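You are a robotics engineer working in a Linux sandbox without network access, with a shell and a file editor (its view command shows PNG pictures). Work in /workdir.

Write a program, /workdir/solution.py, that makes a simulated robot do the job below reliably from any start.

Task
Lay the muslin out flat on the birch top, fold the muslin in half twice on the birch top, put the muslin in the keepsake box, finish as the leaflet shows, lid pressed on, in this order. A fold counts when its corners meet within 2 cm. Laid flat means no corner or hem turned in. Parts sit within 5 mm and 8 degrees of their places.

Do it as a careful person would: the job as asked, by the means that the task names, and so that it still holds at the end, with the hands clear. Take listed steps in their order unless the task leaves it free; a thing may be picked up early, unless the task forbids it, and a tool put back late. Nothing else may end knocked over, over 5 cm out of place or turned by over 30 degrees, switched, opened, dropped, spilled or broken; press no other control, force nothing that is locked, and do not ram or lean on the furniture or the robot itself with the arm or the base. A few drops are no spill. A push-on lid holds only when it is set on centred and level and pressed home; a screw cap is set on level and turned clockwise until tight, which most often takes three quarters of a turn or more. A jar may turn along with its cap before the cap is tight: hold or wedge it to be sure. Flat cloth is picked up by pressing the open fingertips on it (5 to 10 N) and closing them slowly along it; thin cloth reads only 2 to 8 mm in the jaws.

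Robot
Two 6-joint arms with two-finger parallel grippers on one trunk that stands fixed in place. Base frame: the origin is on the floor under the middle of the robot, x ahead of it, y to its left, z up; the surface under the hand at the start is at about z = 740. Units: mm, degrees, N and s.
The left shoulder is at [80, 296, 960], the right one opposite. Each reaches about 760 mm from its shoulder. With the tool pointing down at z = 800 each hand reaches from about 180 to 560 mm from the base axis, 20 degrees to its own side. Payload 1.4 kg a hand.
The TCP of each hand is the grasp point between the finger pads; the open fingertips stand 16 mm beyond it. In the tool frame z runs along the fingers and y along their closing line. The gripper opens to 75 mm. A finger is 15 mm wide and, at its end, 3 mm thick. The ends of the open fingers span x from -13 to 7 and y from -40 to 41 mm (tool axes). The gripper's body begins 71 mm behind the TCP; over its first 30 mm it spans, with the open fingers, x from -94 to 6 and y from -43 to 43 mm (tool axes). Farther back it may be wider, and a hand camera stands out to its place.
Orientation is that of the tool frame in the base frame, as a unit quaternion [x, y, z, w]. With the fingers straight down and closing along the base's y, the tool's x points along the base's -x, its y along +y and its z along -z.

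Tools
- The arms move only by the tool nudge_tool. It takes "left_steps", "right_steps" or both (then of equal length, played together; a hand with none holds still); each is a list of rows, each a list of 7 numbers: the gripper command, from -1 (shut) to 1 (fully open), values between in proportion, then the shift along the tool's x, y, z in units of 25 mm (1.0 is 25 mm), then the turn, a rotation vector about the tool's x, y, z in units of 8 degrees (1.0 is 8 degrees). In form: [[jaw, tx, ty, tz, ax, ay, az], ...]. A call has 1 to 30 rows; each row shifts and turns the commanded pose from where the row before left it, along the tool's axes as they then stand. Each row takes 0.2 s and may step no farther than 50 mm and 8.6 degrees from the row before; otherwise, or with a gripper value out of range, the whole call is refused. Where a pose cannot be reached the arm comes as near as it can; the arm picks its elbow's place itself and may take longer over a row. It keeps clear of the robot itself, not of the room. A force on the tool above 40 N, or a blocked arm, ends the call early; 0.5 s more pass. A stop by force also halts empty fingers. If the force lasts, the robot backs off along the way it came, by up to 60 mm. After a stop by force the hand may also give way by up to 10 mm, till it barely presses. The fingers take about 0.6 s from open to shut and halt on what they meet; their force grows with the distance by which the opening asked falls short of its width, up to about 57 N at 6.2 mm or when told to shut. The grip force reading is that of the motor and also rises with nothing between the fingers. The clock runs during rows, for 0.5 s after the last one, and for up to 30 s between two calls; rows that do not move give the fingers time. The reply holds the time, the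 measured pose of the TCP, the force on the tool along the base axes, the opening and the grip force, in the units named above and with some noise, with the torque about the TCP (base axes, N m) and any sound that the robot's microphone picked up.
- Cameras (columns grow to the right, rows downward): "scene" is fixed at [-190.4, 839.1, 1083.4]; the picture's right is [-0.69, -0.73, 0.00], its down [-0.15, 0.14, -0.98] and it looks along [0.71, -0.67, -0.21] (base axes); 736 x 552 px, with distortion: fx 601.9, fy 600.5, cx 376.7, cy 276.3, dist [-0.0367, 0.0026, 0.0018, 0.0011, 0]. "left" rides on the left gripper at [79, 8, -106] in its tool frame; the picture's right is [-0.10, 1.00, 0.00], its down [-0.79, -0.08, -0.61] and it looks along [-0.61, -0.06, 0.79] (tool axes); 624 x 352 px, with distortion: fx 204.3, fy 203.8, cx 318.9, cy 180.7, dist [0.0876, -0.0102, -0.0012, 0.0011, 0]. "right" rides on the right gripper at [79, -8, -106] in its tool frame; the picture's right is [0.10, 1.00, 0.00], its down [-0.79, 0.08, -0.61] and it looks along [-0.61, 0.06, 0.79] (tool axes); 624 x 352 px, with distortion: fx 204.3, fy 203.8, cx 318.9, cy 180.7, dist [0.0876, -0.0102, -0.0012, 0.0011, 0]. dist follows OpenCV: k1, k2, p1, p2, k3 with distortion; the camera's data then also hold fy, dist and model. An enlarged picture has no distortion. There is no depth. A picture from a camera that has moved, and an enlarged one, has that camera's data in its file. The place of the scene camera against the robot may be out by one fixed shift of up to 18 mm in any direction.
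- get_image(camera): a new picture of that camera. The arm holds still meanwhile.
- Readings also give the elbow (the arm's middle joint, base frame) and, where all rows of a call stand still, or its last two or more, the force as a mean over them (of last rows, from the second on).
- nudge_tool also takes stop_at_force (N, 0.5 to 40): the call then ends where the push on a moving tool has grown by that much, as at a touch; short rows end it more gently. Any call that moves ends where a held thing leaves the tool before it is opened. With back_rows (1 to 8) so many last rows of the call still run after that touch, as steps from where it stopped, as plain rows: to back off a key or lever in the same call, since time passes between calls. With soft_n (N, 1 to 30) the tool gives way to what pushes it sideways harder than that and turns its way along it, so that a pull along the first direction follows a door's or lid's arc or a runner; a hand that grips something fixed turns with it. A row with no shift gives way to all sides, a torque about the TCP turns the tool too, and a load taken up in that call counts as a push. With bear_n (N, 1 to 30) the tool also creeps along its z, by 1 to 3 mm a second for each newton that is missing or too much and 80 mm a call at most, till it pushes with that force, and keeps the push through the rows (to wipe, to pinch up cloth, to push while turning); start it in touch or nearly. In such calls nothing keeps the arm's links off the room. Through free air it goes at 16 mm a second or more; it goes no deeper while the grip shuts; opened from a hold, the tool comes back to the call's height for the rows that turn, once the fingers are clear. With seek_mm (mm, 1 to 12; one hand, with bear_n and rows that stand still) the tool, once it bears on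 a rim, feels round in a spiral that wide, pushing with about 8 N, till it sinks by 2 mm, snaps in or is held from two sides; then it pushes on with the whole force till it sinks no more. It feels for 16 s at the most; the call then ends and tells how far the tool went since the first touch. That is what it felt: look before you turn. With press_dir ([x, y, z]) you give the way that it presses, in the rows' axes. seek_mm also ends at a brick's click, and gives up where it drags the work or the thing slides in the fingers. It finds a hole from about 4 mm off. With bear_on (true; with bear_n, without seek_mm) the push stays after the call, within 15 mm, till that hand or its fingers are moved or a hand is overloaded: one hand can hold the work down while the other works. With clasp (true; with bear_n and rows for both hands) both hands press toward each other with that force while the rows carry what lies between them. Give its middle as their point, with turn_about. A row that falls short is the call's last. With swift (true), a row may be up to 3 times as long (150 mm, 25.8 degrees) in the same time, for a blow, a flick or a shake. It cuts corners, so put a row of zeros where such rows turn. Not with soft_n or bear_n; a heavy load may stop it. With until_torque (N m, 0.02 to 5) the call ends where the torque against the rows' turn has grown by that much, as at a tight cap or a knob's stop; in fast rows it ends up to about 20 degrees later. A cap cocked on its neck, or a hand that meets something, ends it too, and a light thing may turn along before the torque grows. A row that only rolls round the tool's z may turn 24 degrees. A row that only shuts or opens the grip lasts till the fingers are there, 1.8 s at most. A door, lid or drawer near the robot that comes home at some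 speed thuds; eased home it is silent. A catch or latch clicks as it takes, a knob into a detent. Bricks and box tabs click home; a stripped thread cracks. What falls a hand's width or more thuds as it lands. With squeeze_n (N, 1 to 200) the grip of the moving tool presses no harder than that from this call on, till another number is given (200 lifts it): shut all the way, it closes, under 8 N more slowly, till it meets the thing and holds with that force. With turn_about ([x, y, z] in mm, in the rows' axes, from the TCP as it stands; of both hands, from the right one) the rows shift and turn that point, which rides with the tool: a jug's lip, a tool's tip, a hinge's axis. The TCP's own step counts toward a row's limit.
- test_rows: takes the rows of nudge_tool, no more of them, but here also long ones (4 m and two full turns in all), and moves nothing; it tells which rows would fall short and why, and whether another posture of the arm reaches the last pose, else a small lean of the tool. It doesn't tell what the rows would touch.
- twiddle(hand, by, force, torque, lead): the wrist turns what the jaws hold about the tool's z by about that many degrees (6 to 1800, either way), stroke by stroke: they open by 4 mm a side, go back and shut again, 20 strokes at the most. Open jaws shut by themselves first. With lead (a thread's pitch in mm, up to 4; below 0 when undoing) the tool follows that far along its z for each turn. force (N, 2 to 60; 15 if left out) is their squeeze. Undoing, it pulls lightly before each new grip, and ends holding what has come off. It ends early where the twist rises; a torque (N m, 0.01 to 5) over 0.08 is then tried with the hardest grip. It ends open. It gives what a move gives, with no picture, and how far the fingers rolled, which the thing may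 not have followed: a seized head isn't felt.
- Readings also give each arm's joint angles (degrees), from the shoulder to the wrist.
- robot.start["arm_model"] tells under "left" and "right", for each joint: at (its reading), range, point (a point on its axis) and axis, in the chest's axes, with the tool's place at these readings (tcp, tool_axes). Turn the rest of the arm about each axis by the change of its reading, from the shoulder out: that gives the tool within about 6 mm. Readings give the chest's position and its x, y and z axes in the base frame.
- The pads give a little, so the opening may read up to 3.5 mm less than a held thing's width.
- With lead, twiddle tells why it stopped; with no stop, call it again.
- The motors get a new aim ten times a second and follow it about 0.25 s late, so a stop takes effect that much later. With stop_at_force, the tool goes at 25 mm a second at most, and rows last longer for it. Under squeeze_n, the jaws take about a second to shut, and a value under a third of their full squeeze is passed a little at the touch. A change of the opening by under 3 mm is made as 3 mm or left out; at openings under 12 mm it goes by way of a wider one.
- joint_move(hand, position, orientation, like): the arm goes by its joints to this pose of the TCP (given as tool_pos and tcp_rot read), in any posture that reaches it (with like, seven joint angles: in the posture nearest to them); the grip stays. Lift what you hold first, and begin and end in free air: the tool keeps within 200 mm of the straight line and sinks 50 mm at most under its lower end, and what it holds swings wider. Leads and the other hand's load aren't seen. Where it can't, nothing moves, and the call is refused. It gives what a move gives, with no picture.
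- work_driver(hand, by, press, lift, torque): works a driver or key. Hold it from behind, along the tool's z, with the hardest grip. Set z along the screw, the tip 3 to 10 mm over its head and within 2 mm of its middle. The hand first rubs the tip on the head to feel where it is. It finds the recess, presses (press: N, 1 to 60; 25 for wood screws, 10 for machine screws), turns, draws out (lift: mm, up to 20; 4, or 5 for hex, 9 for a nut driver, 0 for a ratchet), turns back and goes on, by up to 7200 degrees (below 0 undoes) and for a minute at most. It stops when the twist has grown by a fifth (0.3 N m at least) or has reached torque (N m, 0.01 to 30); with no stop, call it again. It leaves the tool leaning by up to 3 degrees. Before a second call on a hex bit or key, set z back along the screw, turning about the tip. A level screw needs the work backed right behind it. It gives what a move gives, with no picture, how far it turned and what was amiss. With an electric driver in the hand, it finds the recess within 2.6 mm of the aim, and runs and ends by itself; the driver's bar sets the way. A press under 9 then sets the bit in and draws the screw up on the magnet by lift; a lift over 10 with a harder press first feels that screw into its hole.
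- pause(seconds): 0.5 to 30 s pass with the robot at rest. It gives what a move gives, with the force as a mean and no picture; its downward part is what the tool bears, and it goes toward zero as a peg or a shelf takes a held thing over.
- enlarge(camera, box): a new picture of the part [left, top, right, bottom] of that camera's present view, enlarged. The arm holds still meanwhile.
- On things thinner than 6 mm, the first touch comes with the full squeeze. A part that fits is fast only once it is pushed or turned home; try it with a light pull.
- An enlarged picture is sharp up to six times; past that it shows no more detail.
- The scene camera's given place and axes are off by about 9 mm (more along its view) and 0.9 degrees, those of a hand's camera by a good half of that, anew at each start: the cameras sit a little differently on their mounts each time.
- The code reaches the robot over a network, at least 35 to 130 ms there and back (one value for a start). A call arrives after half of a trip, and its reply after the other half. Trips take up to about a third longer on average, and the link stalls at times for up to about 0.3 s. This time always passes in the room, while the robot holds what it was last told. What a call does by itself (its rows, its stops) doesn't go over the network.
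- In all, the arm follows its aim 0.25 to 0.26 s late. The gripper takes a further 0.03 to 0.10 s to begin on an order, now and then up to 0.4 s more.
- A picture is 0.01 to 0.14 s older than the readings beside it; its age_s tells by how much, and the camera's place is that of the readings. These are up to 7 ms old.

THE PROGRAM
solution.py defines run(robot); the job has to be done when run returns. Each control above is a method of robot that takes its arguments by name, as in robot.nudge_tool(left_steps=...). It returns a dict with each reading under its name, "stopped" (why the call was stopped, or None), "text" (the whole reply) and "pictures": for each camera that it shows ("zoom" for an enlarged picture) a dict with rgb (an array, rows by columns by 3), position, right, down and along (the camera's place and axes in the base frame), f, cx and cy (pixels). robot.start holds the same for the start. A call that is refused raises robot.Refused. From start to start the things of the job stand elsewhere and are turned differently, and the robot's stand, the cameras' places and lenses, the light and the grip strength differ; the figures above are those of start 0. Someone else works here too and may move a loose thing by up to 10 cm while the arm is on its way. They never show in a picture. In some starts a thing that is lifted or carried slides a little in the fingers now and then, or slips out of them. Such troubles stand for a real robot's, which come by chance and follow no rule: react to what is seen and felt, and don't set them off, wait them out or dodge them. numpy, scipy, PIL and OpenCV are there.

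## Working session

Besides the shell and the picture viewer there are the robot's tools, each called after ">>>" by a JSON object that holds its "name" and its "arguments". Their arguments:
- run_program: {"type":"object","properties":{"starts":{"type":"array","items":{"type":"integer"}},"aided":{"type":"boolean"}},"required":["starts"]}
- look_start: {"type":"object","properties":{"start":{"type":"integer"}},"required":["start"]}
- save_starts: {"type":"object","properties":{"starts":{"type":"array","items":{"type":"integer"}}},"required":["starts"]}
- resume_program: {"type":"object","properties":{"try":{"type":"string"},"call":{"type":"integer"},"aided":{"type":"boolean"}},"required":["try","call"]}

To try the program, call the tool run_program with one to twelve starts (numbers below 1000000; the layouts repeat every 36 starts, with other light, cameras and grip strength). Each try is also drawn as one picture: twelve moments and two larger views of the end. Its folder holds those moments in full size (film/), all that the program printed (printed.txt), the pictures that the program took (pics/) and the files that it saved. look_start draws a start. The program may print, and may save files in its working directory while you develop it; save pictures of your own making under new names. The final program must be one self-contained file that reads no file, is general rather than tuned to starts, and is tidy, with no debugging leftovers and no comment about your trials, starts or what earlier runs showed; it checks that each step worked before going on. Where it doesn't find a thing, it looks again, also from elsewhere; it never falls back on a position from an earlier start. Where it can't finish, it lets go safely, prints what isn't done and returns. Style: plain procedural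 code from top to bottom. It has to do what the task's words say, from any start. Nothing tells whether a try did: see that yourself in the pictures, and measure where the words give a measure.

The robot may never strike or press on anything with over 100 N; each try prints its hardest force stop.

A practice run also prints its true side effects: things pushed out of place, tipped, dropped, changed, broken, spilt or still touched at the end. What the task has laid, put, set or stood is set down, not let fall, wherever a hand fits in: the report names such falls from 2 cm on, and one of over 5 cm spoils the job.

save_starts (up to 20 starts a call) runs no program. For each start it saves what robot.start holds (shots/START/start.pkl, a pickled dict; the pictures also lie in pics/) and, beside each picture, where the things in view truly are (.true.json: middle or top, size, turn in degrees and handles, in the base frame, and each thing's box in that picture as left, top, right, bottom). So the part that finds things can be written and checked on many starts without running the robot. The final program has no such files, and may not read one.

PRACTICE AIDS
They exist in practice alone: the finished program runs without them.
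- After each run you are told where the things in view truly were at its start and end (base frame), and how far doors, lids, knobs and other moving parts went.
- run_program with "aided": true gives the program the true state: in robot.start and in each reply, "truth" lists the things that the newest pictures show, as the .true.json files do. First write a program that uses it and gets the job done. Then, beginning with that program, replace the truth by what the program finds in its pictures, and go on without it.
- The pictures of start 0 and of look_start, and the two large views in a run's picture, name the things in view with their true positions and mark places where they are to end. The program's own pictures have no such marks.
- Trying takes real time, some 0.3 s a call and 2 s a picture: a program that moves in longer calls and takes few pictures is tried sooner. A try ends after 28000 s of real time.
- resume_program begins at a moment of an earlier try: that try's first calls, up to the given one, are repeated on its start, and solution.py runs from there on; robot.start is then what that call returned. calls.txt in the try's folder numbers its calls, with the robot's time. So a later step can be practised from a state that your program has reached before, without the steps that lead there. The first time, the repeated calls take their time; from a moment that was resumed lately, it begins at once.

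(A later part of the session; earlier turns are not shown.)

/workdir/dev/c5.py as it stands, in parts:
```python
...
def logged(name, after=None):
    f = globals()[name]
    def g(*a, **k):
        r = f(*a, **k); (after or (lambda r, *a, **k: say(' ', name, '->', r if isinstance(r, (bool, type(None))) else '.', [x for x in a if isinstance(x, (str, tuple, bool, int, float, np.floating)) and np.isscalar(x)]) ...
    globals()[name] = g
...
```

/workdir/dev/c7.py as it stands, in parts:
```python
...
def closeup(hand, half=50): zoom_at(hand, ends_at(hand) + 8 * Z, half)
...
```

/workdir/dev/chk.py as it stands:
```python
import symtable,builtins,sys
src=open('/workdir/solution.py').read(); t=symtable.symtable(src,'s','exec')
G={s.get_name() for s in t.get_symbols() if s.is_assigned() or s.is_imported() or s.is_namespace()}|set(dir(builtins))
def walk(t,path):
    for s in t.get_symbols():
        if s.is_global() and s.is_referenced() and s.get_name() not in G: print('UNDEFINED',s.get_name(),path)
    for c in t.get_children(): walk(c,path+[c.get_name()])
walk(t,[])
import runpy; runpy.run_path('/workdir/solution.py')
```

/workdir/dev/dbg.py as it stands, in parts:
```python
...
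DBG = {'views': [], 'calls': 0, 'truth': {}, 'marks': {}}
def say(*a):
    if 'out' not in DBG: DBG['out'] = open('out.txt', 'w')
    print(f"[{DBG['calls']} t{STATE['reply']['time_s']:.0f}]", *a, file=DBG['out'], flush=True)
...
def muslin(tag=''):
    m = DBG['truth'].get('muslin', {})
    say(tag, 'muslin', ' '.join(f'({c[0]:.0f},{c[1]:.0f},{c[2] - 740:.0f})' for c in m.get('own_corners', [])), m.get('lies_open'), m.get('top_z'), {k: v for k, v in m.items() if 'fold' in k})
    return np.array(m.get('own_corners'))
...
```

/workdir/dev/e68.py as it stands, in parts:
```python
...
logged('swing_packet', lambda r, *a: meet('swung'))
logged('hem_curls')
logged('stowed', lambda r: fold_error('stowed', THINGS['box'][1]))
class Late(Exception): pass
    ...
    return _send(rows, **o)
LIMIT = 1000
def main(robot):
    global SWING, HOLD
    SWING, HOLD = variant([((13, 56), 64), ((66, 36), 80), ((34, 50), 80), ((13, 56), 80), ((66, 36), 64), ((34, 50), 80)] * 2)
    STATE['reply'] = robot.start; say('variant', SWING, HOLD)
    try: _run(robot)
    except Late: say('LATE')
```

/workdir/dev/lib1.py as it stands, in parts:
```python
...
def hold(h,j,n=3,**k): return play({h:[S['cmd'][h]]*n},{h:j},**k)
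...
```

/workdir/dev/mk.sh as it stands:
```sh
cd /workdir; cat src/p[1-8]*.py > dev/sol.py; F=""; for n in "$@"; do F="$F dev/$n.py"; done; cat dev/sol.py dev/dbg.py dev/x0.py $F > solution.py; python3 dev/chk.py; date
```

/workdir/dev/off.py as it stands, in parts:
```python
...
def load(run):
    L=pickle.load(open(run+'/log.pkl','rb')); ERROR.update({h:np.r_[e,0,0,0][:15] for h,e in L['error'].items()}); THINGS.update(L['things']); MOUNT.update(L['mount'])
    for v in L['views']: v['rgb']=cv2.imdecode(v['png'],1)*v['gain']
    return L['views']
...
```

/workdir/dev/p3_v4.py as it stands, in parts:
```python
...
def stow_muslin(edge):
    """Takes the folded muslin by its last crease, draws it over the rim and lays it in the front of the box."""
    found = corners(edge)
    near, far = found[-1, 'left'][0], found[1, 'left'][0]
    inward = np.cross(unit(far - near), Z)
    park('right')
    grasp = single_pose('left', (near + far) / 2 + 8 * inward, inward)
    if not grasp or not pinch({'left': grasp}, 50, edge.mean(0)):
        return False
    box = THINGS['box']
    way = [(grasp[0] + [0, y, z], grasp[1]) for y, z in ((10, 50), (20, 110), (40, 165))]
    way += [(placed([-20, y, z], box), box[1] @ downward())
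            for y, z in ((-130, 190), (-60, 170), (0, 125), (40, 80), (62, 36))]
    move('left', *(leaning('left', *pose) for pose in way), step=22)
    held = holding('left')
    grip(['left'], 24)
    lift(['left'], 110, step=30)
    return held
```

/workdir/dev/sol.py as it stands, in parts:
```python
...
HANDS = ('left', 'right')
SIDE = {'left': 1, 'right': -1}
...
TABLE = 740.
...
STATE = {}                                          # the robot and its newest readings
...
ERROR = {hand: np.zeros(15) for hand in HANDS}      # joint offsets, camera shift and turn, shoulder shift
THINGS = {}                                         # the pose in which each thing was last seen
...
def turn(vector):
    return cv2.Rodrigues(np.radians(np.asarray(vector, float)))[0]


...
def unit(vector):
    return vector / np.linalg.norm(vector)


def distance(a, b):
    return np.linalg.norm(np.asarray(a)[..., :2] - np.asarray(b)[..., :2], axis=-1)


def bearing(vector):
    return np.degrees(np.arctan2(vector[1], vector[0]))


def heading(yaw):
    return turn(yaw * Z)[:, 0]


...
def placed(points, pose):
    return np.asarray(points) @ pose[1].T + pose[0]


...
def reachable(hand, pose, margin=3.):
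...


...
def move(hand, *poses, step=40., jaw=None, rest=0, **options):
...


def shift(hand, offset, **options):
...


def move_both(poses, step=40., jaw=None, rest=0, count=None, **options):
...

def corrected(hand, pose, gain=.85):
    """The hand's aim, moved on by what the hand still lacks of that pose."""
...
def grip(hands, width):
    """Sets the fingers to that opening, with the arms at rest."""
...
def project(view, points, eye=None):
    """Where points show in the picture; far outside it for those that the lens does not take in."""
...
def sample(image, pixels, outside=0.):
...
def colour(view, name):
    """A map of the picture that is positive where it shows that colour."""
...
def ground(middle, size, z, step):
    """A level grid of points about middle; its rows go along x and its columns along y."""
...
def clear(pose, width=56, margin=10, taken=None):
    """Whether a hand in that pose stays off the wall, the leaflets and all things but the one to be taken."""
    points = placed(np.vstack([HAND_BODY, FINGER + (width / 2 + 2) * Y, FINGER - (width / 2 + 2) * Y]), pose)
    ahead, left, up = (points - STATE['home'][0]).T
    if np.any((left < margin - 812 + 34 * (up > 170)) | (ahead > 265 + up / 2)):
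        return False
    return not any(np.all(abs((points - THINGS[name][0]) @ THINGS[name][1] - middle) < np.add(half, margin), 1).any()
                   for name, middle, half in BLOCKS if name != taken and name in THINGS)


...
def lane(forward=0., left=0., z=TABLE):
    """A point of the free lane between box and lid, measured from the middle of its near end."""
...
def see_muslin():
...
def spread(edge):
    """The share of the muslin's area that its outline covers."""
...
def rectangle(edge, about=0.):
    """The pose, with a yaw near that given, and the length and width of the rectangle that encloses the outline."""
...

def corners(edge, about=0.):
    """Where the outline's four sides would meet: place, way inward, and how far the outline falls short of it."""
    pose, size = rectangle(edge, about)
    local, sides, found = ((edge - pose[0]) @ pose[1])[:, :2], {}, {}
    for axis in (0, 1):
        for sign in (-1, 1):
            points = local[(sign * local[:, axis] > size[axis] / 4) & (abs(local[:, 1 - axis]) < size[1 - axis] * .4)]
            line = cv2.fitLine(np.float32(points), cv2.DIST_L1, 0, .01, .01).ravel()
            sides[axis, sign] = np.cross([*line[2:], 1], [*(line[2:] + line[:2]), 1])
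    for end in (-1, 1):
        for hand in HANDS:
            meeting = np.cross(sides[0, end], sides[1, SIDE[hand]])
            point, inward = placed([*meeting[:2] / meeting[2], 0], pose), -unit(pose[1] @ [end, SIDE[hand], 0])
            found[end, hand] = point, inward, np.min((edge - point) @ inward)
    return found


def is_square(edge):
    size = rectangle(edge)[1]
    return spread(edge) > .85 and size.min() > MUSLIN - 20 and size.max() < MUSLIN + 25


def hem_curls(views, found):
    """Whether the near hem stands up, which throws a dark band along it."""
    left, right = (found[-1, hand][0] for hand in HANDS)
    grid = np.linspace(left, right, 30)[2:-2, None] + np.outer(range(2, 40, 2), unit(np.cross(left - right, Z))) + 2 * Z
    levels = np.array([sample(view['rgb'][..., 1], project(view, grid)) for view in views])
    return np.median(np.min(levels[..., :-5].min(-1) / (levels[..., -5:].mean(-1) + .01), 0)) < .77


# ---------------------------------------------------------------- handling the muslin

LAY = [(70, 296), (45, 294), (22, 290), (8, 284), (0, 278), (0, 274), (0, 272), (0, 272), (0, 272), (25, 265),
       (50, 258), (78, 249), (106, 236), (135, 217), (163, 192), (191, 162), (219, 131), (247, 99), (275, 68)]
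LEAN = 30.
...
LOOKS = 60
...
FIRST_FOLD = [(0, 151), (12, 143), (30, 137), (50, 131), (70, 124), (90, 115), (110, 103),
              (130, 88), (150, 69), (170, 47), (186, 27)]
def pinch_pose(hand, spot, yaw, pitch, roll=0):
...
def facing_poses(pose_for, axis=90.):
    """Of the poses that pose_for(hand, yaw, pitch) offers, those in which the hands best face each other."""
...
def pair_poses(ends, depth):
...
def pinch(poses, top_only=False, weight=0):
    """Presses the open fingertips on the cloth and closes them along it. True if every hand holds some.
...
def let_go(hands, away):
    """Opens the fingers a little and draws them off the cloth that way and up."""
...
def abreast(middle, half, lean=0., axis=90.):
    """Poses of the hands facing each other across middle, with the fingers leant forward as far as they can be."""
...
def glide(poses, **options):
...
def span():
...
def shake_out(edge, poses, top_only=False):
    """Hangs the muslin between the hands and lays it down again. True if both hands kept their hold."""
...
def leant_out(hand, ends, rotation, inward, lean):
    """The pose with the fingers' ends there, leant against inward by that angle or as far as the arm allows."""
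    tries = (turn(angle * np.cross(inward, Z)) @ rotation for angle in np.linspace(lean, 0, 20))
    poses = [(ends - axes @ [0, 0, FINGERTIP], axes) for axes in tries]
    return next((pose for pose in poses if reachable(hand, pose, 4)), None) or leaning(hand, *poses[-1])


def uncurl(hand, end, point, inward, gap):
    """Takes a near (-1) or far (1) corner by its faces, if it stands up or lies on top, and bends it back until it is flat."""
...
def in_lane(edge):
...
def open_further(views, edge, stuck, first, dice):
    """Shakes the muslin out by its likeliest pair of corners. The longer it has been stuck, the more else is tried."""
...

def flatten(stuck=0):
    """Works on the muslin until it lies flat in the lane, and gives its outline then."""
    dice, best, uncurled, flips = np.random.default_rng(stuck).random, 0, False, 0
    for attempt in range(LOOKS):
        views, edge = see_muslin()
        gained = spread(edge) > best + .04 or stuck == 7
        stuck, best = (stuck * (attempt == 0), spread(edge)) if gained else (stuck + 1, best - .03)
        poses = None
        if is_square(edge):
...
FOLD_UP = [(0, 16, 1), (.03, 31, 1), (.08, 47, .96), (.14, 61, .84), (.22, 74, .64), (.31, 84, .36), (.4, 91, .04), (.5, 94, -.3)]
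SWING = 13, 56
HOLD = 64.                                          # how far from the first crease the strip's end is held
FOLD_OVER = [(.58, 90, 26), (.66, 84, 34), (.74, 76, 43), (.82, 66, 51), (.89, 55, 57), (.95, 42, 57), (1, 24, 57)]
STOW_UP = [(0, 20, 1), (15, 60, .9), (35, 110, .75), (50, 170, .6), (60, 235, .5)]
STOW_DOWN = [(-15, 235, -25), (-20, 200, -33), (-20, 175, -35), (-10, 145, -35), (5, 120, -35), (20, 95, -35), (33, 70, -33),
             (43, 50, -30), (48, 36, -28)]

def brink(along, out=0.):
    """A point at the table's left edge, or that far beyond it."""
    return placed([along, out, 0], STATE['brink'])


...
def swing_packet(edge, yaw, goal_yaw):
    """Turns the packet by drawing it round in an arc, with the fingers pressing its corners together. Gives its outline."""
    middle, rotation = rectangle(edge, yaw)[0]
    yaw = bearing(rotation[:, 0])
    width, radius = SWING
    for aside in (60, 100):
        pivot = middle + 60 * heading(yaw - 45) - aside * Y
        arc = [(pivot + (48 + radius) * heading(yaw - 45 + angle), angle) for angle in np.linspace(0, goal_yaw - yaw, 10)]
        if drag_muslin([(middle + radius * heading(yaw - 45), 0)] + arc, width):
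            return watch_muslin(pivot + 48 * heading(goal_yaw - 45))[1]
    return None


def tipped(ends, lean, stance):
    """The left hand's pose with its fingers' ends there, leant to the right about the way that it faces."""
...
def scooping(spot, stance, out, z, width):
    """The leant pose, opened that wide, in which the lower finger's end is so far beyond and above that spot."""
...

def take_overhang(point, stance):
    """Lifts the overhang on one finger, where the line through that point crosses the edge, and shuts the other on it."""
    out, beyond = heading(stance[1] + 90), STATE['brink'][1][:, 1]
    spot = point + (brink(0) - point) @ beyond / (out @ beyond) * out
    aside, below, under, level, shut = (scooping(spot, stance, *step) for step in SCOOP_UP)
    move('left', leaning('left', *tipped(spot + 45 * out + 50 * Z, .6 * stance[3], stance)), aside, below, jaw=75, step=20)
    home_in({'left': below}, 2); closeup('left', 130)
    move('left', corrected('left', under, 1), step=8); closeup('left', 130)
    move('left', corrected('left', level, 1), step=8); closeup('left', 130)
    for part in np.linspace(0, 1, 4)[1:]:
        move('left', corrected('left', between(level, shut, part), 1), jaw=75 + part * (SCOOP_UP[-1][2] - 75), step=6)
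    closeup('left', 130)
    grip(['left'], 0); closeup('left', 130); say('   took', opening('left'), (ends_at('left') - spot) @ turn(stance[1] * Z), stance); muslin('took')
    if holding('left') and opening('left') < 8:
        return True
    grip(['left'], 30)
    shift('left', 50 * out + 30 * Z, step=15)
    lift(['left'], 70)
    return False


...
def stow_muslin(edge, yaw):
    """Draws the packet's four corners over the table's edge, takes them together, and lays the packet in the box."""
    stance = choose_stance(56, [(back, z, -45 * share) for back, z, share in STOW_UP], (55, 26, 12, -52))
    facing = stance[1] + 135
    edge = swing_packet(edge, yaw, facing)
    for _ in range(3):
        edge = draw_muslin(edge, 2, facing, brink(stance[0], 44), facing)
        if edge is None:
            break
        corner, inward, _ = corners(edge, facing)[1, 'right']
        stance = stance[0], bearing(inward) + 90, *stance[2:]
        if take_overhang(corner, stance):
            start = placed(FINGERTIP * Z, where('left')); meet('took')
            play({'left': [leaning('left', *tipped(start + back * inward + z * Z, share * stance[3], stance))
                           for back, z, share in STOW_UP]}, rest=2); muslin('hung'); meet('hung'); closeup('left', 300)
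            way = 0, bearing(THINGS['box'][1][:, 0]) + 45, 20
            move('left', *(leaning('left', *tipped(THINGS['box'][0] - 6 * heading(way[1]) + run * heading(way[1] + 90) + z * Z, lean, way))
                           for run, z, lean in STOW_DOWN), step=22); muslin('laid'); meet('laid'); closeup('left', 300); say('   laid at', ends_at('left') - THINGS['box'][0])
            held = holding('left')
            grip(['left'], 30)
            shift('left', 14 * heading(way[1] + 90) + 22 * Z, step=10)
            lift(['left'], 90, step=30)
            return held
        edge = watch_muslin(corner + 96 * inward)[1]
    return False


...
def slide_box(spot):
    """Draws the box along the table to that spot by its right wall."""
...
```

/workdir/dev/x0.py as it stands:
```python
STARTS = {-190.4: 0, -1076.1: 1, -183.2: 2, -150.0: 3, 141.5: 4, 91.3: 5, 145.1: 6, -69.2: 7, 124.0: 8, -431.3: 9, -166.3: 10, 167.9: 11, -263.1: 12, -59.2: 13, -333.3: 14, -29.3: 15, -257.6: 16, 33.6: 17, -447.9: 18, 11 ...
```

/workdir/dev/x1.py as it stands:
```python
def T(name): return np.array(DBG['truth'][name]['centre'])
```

```bash
cd /workdir && cp src/p3_cloth.py dev/p3_v14.py && cp src/p5_brink.py dev/p5_v5.py && python3 - <<'EOF'
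s=open('src/p3_cloth.py').read()
def rep(a,b):
    global s
    assert s.count(a)==1,(s.count(a),a)
    s=s.replace(a,b)
rep("(left < margin - 812 + 34 * (up > 170)) | (ahead > 265 + up / 2)):","(left < margin - 812 + 34 * (up > 170)) | (ahead > 265 + up / 2) & (abs(left + 220) > 195)):")
a=s.index("def corners(edge"); b=s.index("def is_square")
s=s[:a]+'''def corners(edge, about=0., part=.9):
    """Where the outline's sides, taken along that part of their length, would meet: place, way inward, and shortfall."""
    pose, size = rectangle(edge, about)
    local, found = ((edge - pose[0]) @ pose[1])[:, :2], {}
    for end in (-1, 1):
        for hand in HANDS:
            depth, sides = .5 - local * [end, SIDE[hand]] / size, []
            for across, along in (depth.T, depth.T[::-1]):
                line = cv2.fitLine(np.float32(local[(across < .25) & (along > .1) & (along < part)]), cv2.DIST_L1, 0, .01, .01).ravel()
                sides.append(np.cross([*line[2:], 1], [*(line[2:] + line[:2]), 1]))
            meeting = np.cross(*sides)
            point, inward = placed([*meeting[:2] / meeting[2], 0], pose), -unit(pose[1] @ [end, SIDE[hand], 0])
            found[end, hand] = point, inward, np.min((edge - point) @ inward)
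    return found


'''+s[b:]
rep('''def hem_curls(views, found):
    """Whether the near hem stands up, which throws a dark band along it."""
    left, right = (found[-1, hand][0] for hand in HANDS)
''','''def stands_up(view, spot):
    """Whether a corner at that spot stands up, which puts its inner face in shade."""
    grid = ground(spot, (90, 90), TABLE + 2, 1.)
    pixels = project(view, grid)
    green = cv2.erode(np.uint8(sample(colour(view, 'green'), pixels) > 0), np.ones((5, 5), np.uint8)) > 0
    level, near = sample(view['rgb'][..., 1], pixels), green & (distance(grid, spot) < 30)
    return near.sum() < 100 or np.percentile(level[near], 3) < .78 * np.median(level[green])


def hem_curls(views, edge):
    """Whether the near hem stands up, which throws a dark band along it."""
    left, right = (corners(edge)[-1, hand][0] for hand in HANDS)
''')
rep('''

# ---------------------------------------------------------------- handling the muslin
''','''

def lies_flat(views, edge, leeway):
    """Whether the outline is the full square, with four sharp corners and no hem standing up."""
    gaps = [gap - limit for part, limit in ((.9, 13), (.35, 8.5)) for _, _, gap in corners(edge, 0, part).values()]
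    return max(gaps) < 2.5 * leeway and spread(edge) > .97 - .015 * leeway and not hem_curls(views, edge)


# ---------------------------------------------------------------- handling the muslin
''')
rep("for pose in poses if reachable(hand, pose, 4)), None)","for pose in poses if reachable(hand, pose, 4) and clear(pose, 0)), None)")
a=s.index("def flatten(");
s=s[:a]+'''def far_hem(edge):
    """The ends of the far hem as tips, drawn in along it where a corner is turned."""
    ends = {}
    for hand in HANDS:
        point, inward, gap = corners(edge)[1, hand]
        along = turn(45 * SIDE[hand] * Z) @ inward
        nearest = np.argmin(distance(edge, point + (14 + 1.4 * np.clip(gap - 6, 0, 20)) * along))
        ends[hand] = edge[nearest] - 14 * along, inward
    return ends


def uncurl_corners(views, edge):
    """Bends back the corners that are curled up. True if there were any."""
    curled = [(hand, end, point, inward, gap) for (end, hand), (point, inward, gap) in corners(edge).items()
              if (gap > 6 if end < 0 else gap > 8 and stands_up(views[hand == 'left'], point + gap * inward))]
    for corner in curled:
        uncurl(*corner)
    return bool(curled)


def flatten(stuck=0):
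    """Works on the muslin until it lies flat in the lane, and gives its outline then."""
    dice, best, uncurled = np.random.default_rng(stuck).random, 0, False
    for attempt in range(LOOKS):
        views, edge = see_muslin()
        gained = spread(edge) > best + .04 or stuck == 7
        stuck, best = (stuck * (attempt == 0), spread(edge)) if gained else (stuck + 1, best - .03)
        poses = None
        if is_square(edge):
            if not uncurled and uncurl_corners(views, edge):
                uncurled = True
                continue
            if in_lane(edge) and lies_flat(views, edge, np.clip(attempt / 12 - .7, 0, 1)):
                return edge
            poses, stuck, best = pair_poses(far_hem(edge), 8), 0, 0
        if shake_out(edge, poses) if poses else open_further(views, edge, stuck, attempt < 2, dice):
            uncurled = False
    raise RuntimeError('the muslin does not lie flat')


def middle_line(edge):
    """The middles of the muslin's left and right hem."""
    found = corners(edge)
    return {hand: (found[-1, hand][0] + found[1, hand][0]) / 2 for hand in HANDS}


def pinch_middle(edge):
    """Takes the muslin at both ends of its middle line. Gives those ends, or None.

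    Where a hand has missed, the finger that has dragged the hem along is raised for the next try.
    """
    spots, dips = middle_line(edge), dict.fromkeys(HANDS, 0.)
    for _ in range(4):
        across = unit(spots['left'] - spots['right'])
        poses = facing_poses(lambda hand, yaw, pitch: pinch_pose(hand, spots[hand] - 14 * SIDE[hand] * across, yaw, pitch,
                                                                 -SIDE[hand] * dips[hand]), bearing(across))
        if poses and pinch(poses):
            return spots
        edge = see_muslin()[1]
        if not poses or not is_square(edge):
            break
        before, spots = spots, middle_line(edge)
        dips = {hand: dips[hand] + np.clip((spots[hand] - before[hand])[0] / 8, -1.2, 1.2) for hand in HANDS}; say('   dips', dips)
    return None


def fold_once(edge):
    """Lifts the muslin by its middle line, so that it hangs double, and lays it down. True if the hands kept hold."""
    spots = pinch_middle(edge)
    if not spots:
        return False
    half, middle, axis = span() / 2 + 3, (spots['left'] + spots['right']) / 2, bearing(spots['left'] - spots['right'])
    move_both(abreast(middle + 60 * Z, half, 0, axis), step=25)
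    glide([abreast(middle + part * (lane(230) - middle) + z * Z, half, part * LEAN, 90 + (1 - part) * (axis - 90))
           for part, z in ((0, 100), (.1, 135), (.4, 160), (.7, 165), (1, 165))], rest=2); muslin('fold hangs')
    glide([abreast(lane(230 - run, 0, TABLE + z), half, LEAN) for run, z in FIRST_FOLD])
    held = all(map(holding, HANDS))
    let_go(HANDS, -X)
    return held
'''
open('src/p3_cloth.py','w').write(s)

s=open('src/p5_brink.py').read()
rep("SWING = 13, 56\n","COMB = [(10, -32, 75), (19, -17, 75), (20, 0, 75)]\n")
rep("HOLD = 64. ","HOLD = 80. ")
rep("""    width, radius = SWING
""","")
rep("(48 + radius)","98"); rep("middle + radius * heading(yaw - 45), 0)] + arc, width)","middle + 50 * heading(yaw - 45), 0)] + arc, 34)")
rep('''def take_overhang(point, stance):
    """Lifts the overhang on one finger, where the line through that point crosses the edge, and shuts the other on it."""''','''def take_overhang(point, stance, comb=()):
    """Lifts the overhang on one finger, where the line through that point crosses the edge, and shuts the other on it.

    On its way up the finger may comb outward, which straightens a corner that droops.
    """''')
rep('''    move('left', corrected('left', under, 1), step=8); closeup('left', 130)
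    move('left', corrected('left', level, 1), step=8); closeup('left', 130)
''','''    for pose in [under] + [scooping(spot, stance, *step) for step in comb] + [level]:
        move('left', corrected('left', pose, 1), step=8)
    closeup('left', 130)
''')
rep("take_overhang(corner, stance)","take_overhang(corner, stance, COMB)")
a=s.index("STOW_DOWN = "); b=s.index("def brink(")
s=s[:a]+'''STOW_DOWN = [(-28, 235, -25), (-33, 200, -33), (-33, 175, -35), (-22, 145, -35), (-2, 120, -35), (18, 95, -35), (38, 70, -33),
             (54, 50, -30), (62, 34, -26)]


'''+s[b:]
open('src/p5_brink.py','w').write(s)
EOF
sed -i 's/^    global SWING, HOLD$//; /SWING, HOLD = variant/d; s/; say(.variant., SWING, HOLD)//' dev/e68.py; bash dev/mk.sh x1 x3 c5 c6 c7 e68; cat > dev/t91.py <<'EOF'
from off import *
import sol
for run in ('0','15','33','5'):
  L=pickle.load(open(f'../runs/125_start{run}/log.pkl','rb')); ERROR.update(L['error']); d=pickle.loads(L['marks']['twice']); STATE.update(d['STATE']); THINGS.clear(); THINGS['box']=d['THINGS']['box']
  way = 0, bearing(THINGS['box'][1][:, 0]) + 45, 20; out=[]
  for r,z,lean in STOW_DOWN:
    pose=tipped(THINGS['box'][0] - 6 * heading(way[1]) + r * heading(way[1] + 90) + z * Z, lean, way)
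    out.append((r,z,reachable('left',pose),max([m for m in range(-10,40,2) if clear(pose,0,m)]+[-99])))
  print(run,out[3:],[o[2] for o in out[:3]])
  for dr,dz in ((0,0),(7,11),(14,22),(14,60),(0,22),(0,60),(6,30)):
    p=(pose[0]+dr*heading(way[1]+90)+dz*Z,pose[1]); print('   ',dr,dz,reachable('left',p),max([m for m in range(-10,40,2) if clear(p,30,m)]+[-99]),end=';')
  print()
EOF
cd dev; python3 t91.py
```

```text
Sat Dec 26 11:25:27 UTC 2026
0 [(-22, 145, True, 38), (-2, 120, True, 38), (18, 95, True, 38), (38, 70, True, 34), (54, 50, True, 20), (62, 34, True, 14)] [False, True, True]
    0 0 True 6;    7 11 True 6;    14 22 True 6;    14 60 True 22;    0 22 True 12;    0 60 True 28;    6 30 True 12;
15 [(-22, 145, True, 38), (-2, 120, True, 38), (18, 95, True, 38), (38, 70, True, 34), (54, 50, True, 20), (62, 34, True, 14)] [True, True, True]
    0 0 True 6;    7 11 True 6;    14 22 True 6;    14 60 True 22;    0 22 True 12;    0 60 True 28;    6 30 True 12;
33 [(-22, 145, True, 38), (-2, 120, True, 38), (18, 95, True, 38), (38, 70, True, 34), (54, 50, True, 20), (62, 34, True, 14)] [True, True, True]
    0 0 True 6;    7 11 True 6;    14 22 True 6;    14 60 True 22;    0 22 True 12;    0 60 True 28;    6 30 True 12;
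5 [(-22, 145, True, 38), (-2, 120, True, 38), (18, 95, True, 38), (38, 70, True, 34), (54, 50, True, 20), (62, 34, True, 14)] [True, True, True]
    0 0 True 6;    7 11 True 6;    14 22 True 6;    14 60 True 22;    0 22 True 12;    0 60 True 28;    6 30 True 12;
```

```bash
cd /workdir && python3 - <<'EOF'
s=open('src/p3_cloth.py').read()
s=s.replace("return near.sum() < 100 or np.percentile","return near.sum() > 100 and np.percentile")
open('src/p3_cloth.py','w').write(s)
s=open('src/p5_brink.py').read()
s=s.replace("""            grip(['left'], 30)
            shift('left', 14 * heading(way[1] + 90) + 22 * Z, step=10)""","""            grip(['left'], 24)
            shift('left', 12 * heading(way[1] + 90) + 26 * Z, step=10)""")
open('src/p5_brink.py','w').write(s)
s=open('dev/e68.py').read()
s=s.replace("LIMIT = 1000","LIMIT = 900\n_slide = slide_box\ndef slide_box(spot):\n    if 'stowed' in DBG['marks']: raise Late()\n    return _slide(spot)")
s=s.replace("logged('hem_curls')","logged('hem_curls', lambda r, *a: say('   curls', bool(r)))")
open('dev/e69.py','w').write(s)
EOF
cat dev/e69.py; grep -n "def logged" -A12 dev/c*.py dev/x1.py | head -40; bash dev/mk.sh x1 x3 c5 c6 c7 e69; cd dev; cat > t92.py <<'EOF'
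from off import *
import sol
rows=pickle.load(open('t86.pkl','rb')); n=0
for r in rows:
    e=r['e']
    if not r['tag'].startswith('126') or not is_square(e): continue
    ERROR.update(r['error']); STATE['lane']=r['lane']
    s=r['tag'].split('.')[1]; L=pickle.load(open(f'../runs/126_start{s}/log.pkl','rb')) if n==0 or s!=last else L; last=s; n+=1
    STATE.update(L['state']); THINGS.clear(); THINGS.update(pickle.loads(L['marks']['look1'])['THINGS'])
    for v in r['views']: v['rgb']=cv2.imdecode(v['png'],1)*v['gain']
    U=[]; sol.uncurl=lambda *a:U.append((a[0][0],a[1]))
    uncurl_corners(r['views'],e); H=far_hem(e); F=corners(e)
    if s in ('3','33','15'): print(r['tag'],U,bool(lies_flat(r['views'],e,0)),[(H[h][0]-F[1,h][0])[:2].round() for h in HANDS],pair_poses(H,8) is not None)
EOF
python3 t92.py
```

```text
DBG['extra'] = []
def true_corners(): return np.array(DBG['truth']['muslin']['own_corners'], float)
def note_uncurl(hand, spot, inward):
    C = true_corners(); i = np.argmin(distance(C, spot)); d = C[i] - ends_at(hand)
    say('   UNCURL', hand, i, 'open', opening(hand), 'ends z %.1f' % (ends_at(hand)[2] - 740), 'corner in %.0f up %.0f' % (d @ inward, d[2]))
def table_of(r):
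    views, edge = r
    if is_square(edge):
        C = true_corners(); pose, size = rectangle(edge); out = []
        for (end, h), (p, _, gap) in corners(edge).items():
            i = np.argmin(distance(C, p)); out.append('%d:%d,%d,%d(%.0f)' % (i, *np.round((C[i] - p) @ pose[1] * [-end, -SIDE[h], 1]), gap))
        say('   STATE', *out)
logged('see_muslin', table_of)
for n in ('retrieve_muslin', 'drag_muslin'): logged(n)
logged('swing_packet', lambda r, *a: meet('swung'))
logged('hem_curls', lambda r, *a: say('   curls', bool(r)))
logged('stowed', lambda r: fold_error('stowed', THINGS['box'][1]))
class Late(Exception): pass
_send = send
def send(rows, **o):
    if STATE['reply']['time_s'] > LIMIT: raise Late()
    return _send(rows, **o)
LIMIT = 900
_slide = slide_box
def slide_box(spot):
    if 'stowed' in DBG['marks']: raise Late()
    return _slide(spot)
def main(robot):

    STATE['reply'] = robot.start
    try: _run(robot)
    except Late: say('LATE')
dev/c4.py:26:def logged(name, after=None):
dev/c4.py-27-    f = globals()[name]
dev/c4.py-28-    def g(*a, **k):
dev/c4.py-29-        r = f(*a, **k); (after or (lambda r, *a, **k: say(' ', name, '->', r, [x for x in a if isinstance(x, (tuple, bool, int, float, np.floating))])))(r, *a, **k); return r
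dev/c4.py-30-    globals()[name] = g
dev/c4.py-31-def _seen(r):
dev/c4.py-32-    views, edge = r; STATE['n'] = STATE.get('n', -1) + 1; muslin('look %d' % STATE['n']); mark('look%d' % STATE['n'])
dev/c4.py-33-    say('   area %.2f' % spread(edge), 'size', rectangle(edge)[1], *(('gaps', np.array([c[2] for c in corners(edge).values()]).round(), 'off', off_square(edge)) if is_square(edge) or STATE.get('folding') else ('tips', [(t[0][:2].round().astype(int).tolist(), round(float(t[2]), 1)) for t in tips(views, edge)])))
dev/c4.py-34-logged('see_muslin', _seen)
dev/c4.py-35-logged('pinch', lambda r, p, *a, **k: say('  pinch', r, grips(), *[(q[0].round(), round(bearing(-q[1][:, 0])), round(np.degrees(np.arccos(-q[1][2, 2])))) for q in p.values()]))
dev/c4.py-36-logged('hang', lambda r, *a: (say('  span %.0f' % span(), grips()), muslin('hang')))
dev/c4.py-37-logged('best_pair', lambda r, *a: say('  side', r[1]))
dev/c4.py-38-for n in ('shake_out', 'pull_corner', 'fetch_muslin', 'fold_once', 'fold_again', 'smooth_corner', 'stow_muslin'):
--
dev/c5.py:10:def logged(name, after=None):
dev/c5.py-11-    f = globals()[name]
dev/c5.py-12-    def g(*a, **k):
dev/c5.py-13-        r = f(*a, **k); (after or (lambda r, *a, **k: say(' ', name, '->', r if isinstance(r, (bool, type(None))) else '.', [x for x in a if isinstance(x, (str, tuple, bool, int, float, np.floating)) and np.isscalar(x)])))(r, *a, **k); return r
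dev/c5.py-14-    globals()[name] = g
dev/c5.py-15-def slant(R):
dev/c5.py-16-    yaw = bearing(R[:, 1]) - 90; z = turn(-yaw * Z) @ R[:, 2]; return np.round([yaw, np.degrees(np.arcsin(z[0])), np.degrees(np.arcsin(z[1]))])
dev/c5.py-17-logged('recognise', lambda r, name, *a: say('  recognise', name, r, round(float(STATE['match']), 2), STATE.get('fit'), off_truth(name)))
dev/c5.py-18-logged('plan', lambda r, hand, name, *a: say('   plan', hand, name, r and (r[0][0], slant(r[0][1]), r[1:3]), off_truth(name), STATE.get('fit')))
dev/c5.py-19-logged('take', lambda r, hand, name, *a: say('  take', hand, name, bool(r), opening(hand), STATE.get('grasp', [0])[0]))
dev/c5.py-20-for n in ('set_down', 'pack'): logged(n)
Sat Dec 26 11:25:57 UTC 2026
126.3.2 [('l', -1), ('r', -1)] False [array([ -7., -21.]), array([-6.,  8.])] True
126.3.3 [('l', -1), ('r', -1)] False [array([ -3., -33.]), array([-2.,  3.])] True
126.3.5 [('r', -1), ('l', 1)] True [array([-2., -8.]), array([-7.,  5.])] True
126.3.6 [('l', 1)] False [array([ -4., -11.]), array([-3.,  1.])] True
126.3.8 [('l', -1), ('l', 1)] True [array([-3., -7.]), array([-6.,  2.])] True
126.3.9 [('l', -1), ('l', 1)] False [array([ -6., -19.]), array([-5.,  1.])] True
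126.3.11 [('l', 1)] False [array([ -9., -17.]), array([-5.,  1.])] True
126.3.12 [('l', 1)] False [array([ -6., -17.]), array([-3.,  1.])] True
126.3.14 [('r', -1), ('l', 1)] False [array([-15., -27.]), array([2., 0.])] True
126.3.15 [('l', 1)] False [array([-11., -22.]), array([ 2., -1.])] True
126.3.17 [('l', -1), ('r', -1)] False [array([-14., -20.]), array([-2.,  1.])] True
126.3.18 [('r', -1)] False [array([-10., -24.]), array([-3.,  4.])] True
126.3.19 [('r', -1)] False [array([-20., -15.]), array([ 3., -1.])] True
126.3.20 [('r', -1)] False [array([-19., -14.]), array([ 4., -0.])] True
126.15.2 [('r', -1), ('l', 1)] True [array([ 1., -9.]), array([-2., -1.])] True
126.15.3 [('r', -1)] True [array([ 3., -1.]), array([-3., -2.])] True
126.15.4 [('l', -1)] True [array([2., 1.]), array([-3., -1.])] True
126.15.5 [('l', -1)] True [array([ 1., -1.]), array([-1.,  1.])] True
126.15.6 [('r', -1)] False [array([-3., -0.]), array([-1.,  1.])] True
126.15.7 [('r', -1)] True [array([-4., -4.]), array([1., 1.])] True
126.15.8 [('l', -1)] True [array([ 2., -0.]), array([-2., -1.])] True
126.15.9 [] True [array([1., 1.]), array([-2.,  1.])] True
126.33.3 [] False [array([-2.,  0.]), array([-0.,  1.])] False
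126.33.4 [] False [array([-3., -3.]), array([-1.,  1.])] False
126.33.5 [] False [array([-6., -1.]), array([-2., -1.])] True
126.33.6 [] False [array([-5., -1.]), array([-3.,  2.])] True
126.33.7 [] False [array([-3., -6.]), array([-2.,  1.])] False
126.33.8 [] False [array([-3., -7.]), array([-2.,  0.])] False
126.33.9 [] False [array([ -2., -11.]), array([-2.,  0.])] False
126.33.10 [] False [array([-2., -9.]), array([-1., -1.])] False
126.33.12 [] False [array([ -6., -29.]), array([1., 0.])] False
126.33.13 [('r', 1)] False [array([ -5., -16.]), array([-4., -0.])] False
126.33.14 [('l', 1)] False [array([ -0., -13.]), array([-5.,  2.])] False
126.33.15 [('l', 1)] False [array([ -1., -14.]), array([-5.,  1.])] False
126.33.16 [('r', -1)] False [array([  0., -11.]), array([-2.,  0.])] True
126.33.17 [('r', -1)] False [array([  2., -10.]), array([-3., -1.])] True
126.33.18 [('r', -1)] False [array([  0., -11.]), array([-4.,  0.])] False
126.33.19 [('r', -1)] False [array([  2., -12.]), array([-2.,  0.])] True
126.33.22 [('r', -1), ('l', 1)] False [array([  0., -11.]), array([-0., -1.])] True
126.33.23 [('l', 1)] False [array([  0., -13.]), array([ 0., -0.])] True
126.33.24 [('r', -1)] False [array([ 1., -9.]), array([0., 1.])] True
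126.33.25 [] False [array([  1., -11.]), array([-0.,  1.])] True
126.33.27 [('r', 1)] False [array([-6., -3.]), array([-2., 12.])] False
126.33.28 [('r', 1)] False [array([-6., -4.]), array([-2., 11.])] False
126.33.29 [('r', 1)] False [array([-5., -1.]), array([-3., 12.])] False
126.33.30 [('r', 1)] False [array([-4., -3.]), array([-3., 12.])] False
126.33.31 [('r', 1)] False [array([-3., -3.]), array([-4., 11.])] False
126.33.32 [('r', 1)] False [array([-4., -2.]), array([-4., 12.])] False
```

```bash
cd /workdir && ls && wc -l src/*.py solution.py && cat dev/mk.sh && ls dev | head -200 | tr '\n' ' '
```

```text
__pycache__
dev
pics
runs
shots
solution.py
src
start0
   284 src/p1_arm.py
   285 src/p2_see.py
   533 src/p3_cloth.py
   383 src/p4_parts.py
   230 src/p5_brink.py
   109 src/p6_job.py
  1968 solution.py
  3792 total
cd /workdir; cat src/p[1-8]*.py > dev/sol.py; F=""; for n in "$@"; do F="$F dev/$n.py"; done; cat dev/sol.py dev/dbg.py dev/x0.py $F > solution.py; python3 dev/chk.py; date
a.png b.png b.sh ba.py ba0.pkl ba2.py ba22.pkl ba26.pkl ba29.pkl c1.py c2.py c3.py c4.py c5.py c6.py c7.py cals.py chk.py dbg.py design.py e1.py e10.py e11.py e12.py e13.py e14.py e15.py e16.py e17.py e18.py e19.py e2.py e20.py e21.py e22.py e23.py e24.py e25.py e26.py e27.py e28.py e29.py e3.py e30.py e31.py e32.py e33.py e4.py e40.py e41.py e42.py e5.py e50.py e51.py e52.py e53.py e54.py e55.py e56.py e57.py e58.py e59.py e6.py e60.py e61.py e62.py e63.py e64.py e65.py e66.py e67.py e68.py e69.py e7.py e8.py e9.py fit0.pkl fit0.py fit22.pkl fit26.pkl fit29.pkl kin.py lib0.py lib1.py m_left.png m_right.png m_scene.png mk.sh mkcal.py mont.py off.py p3_old.py p3_v10.py p3_v11.py p3_v12.py p3_v13.py p3_v14.py p3_v3.py p3_v4.py p3_v5.py p3_v6.py p3_v7.py p3_v8.py p3_v9.py p5_v1.py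 p5_v2.py p5_v3.py p5_v4.py p5_v5.py q res.py rows75.pkl rs.sh sol.py st1.py st2.py st3.py t1.py t10.py t11.py t12.py t13.py t14.py t15.py t16.py t17.py t18.py t19.py t2.py t3.py t30.py t31.py t4.py t40.py t41.py t42.py t43.py t44.py t45.py t46.py t47.py t48.py t49.py t5.py t50.py t51.py t6.py t60.py t61.py t62.py t63.py t64.py t65.py t7.py t70.py t71.py t72.py t73.py t74.py t75.py t76.py t77.py t78.py t79.py t8.py t80.py t81.py t82.py t83.py t84.pkl t84.py t85.py t86.pkl t86.py t87.pkl t87.py t88.py t89.py t9.py t90.py t91.py t92.py tab.py tips.npy v.py vall.py vl2.py vl3.py vlook.py vm.py vp.py vs.py vw.py vz.py vz2.py x0.py x1.py x1old.py x2.py x3.py 
```

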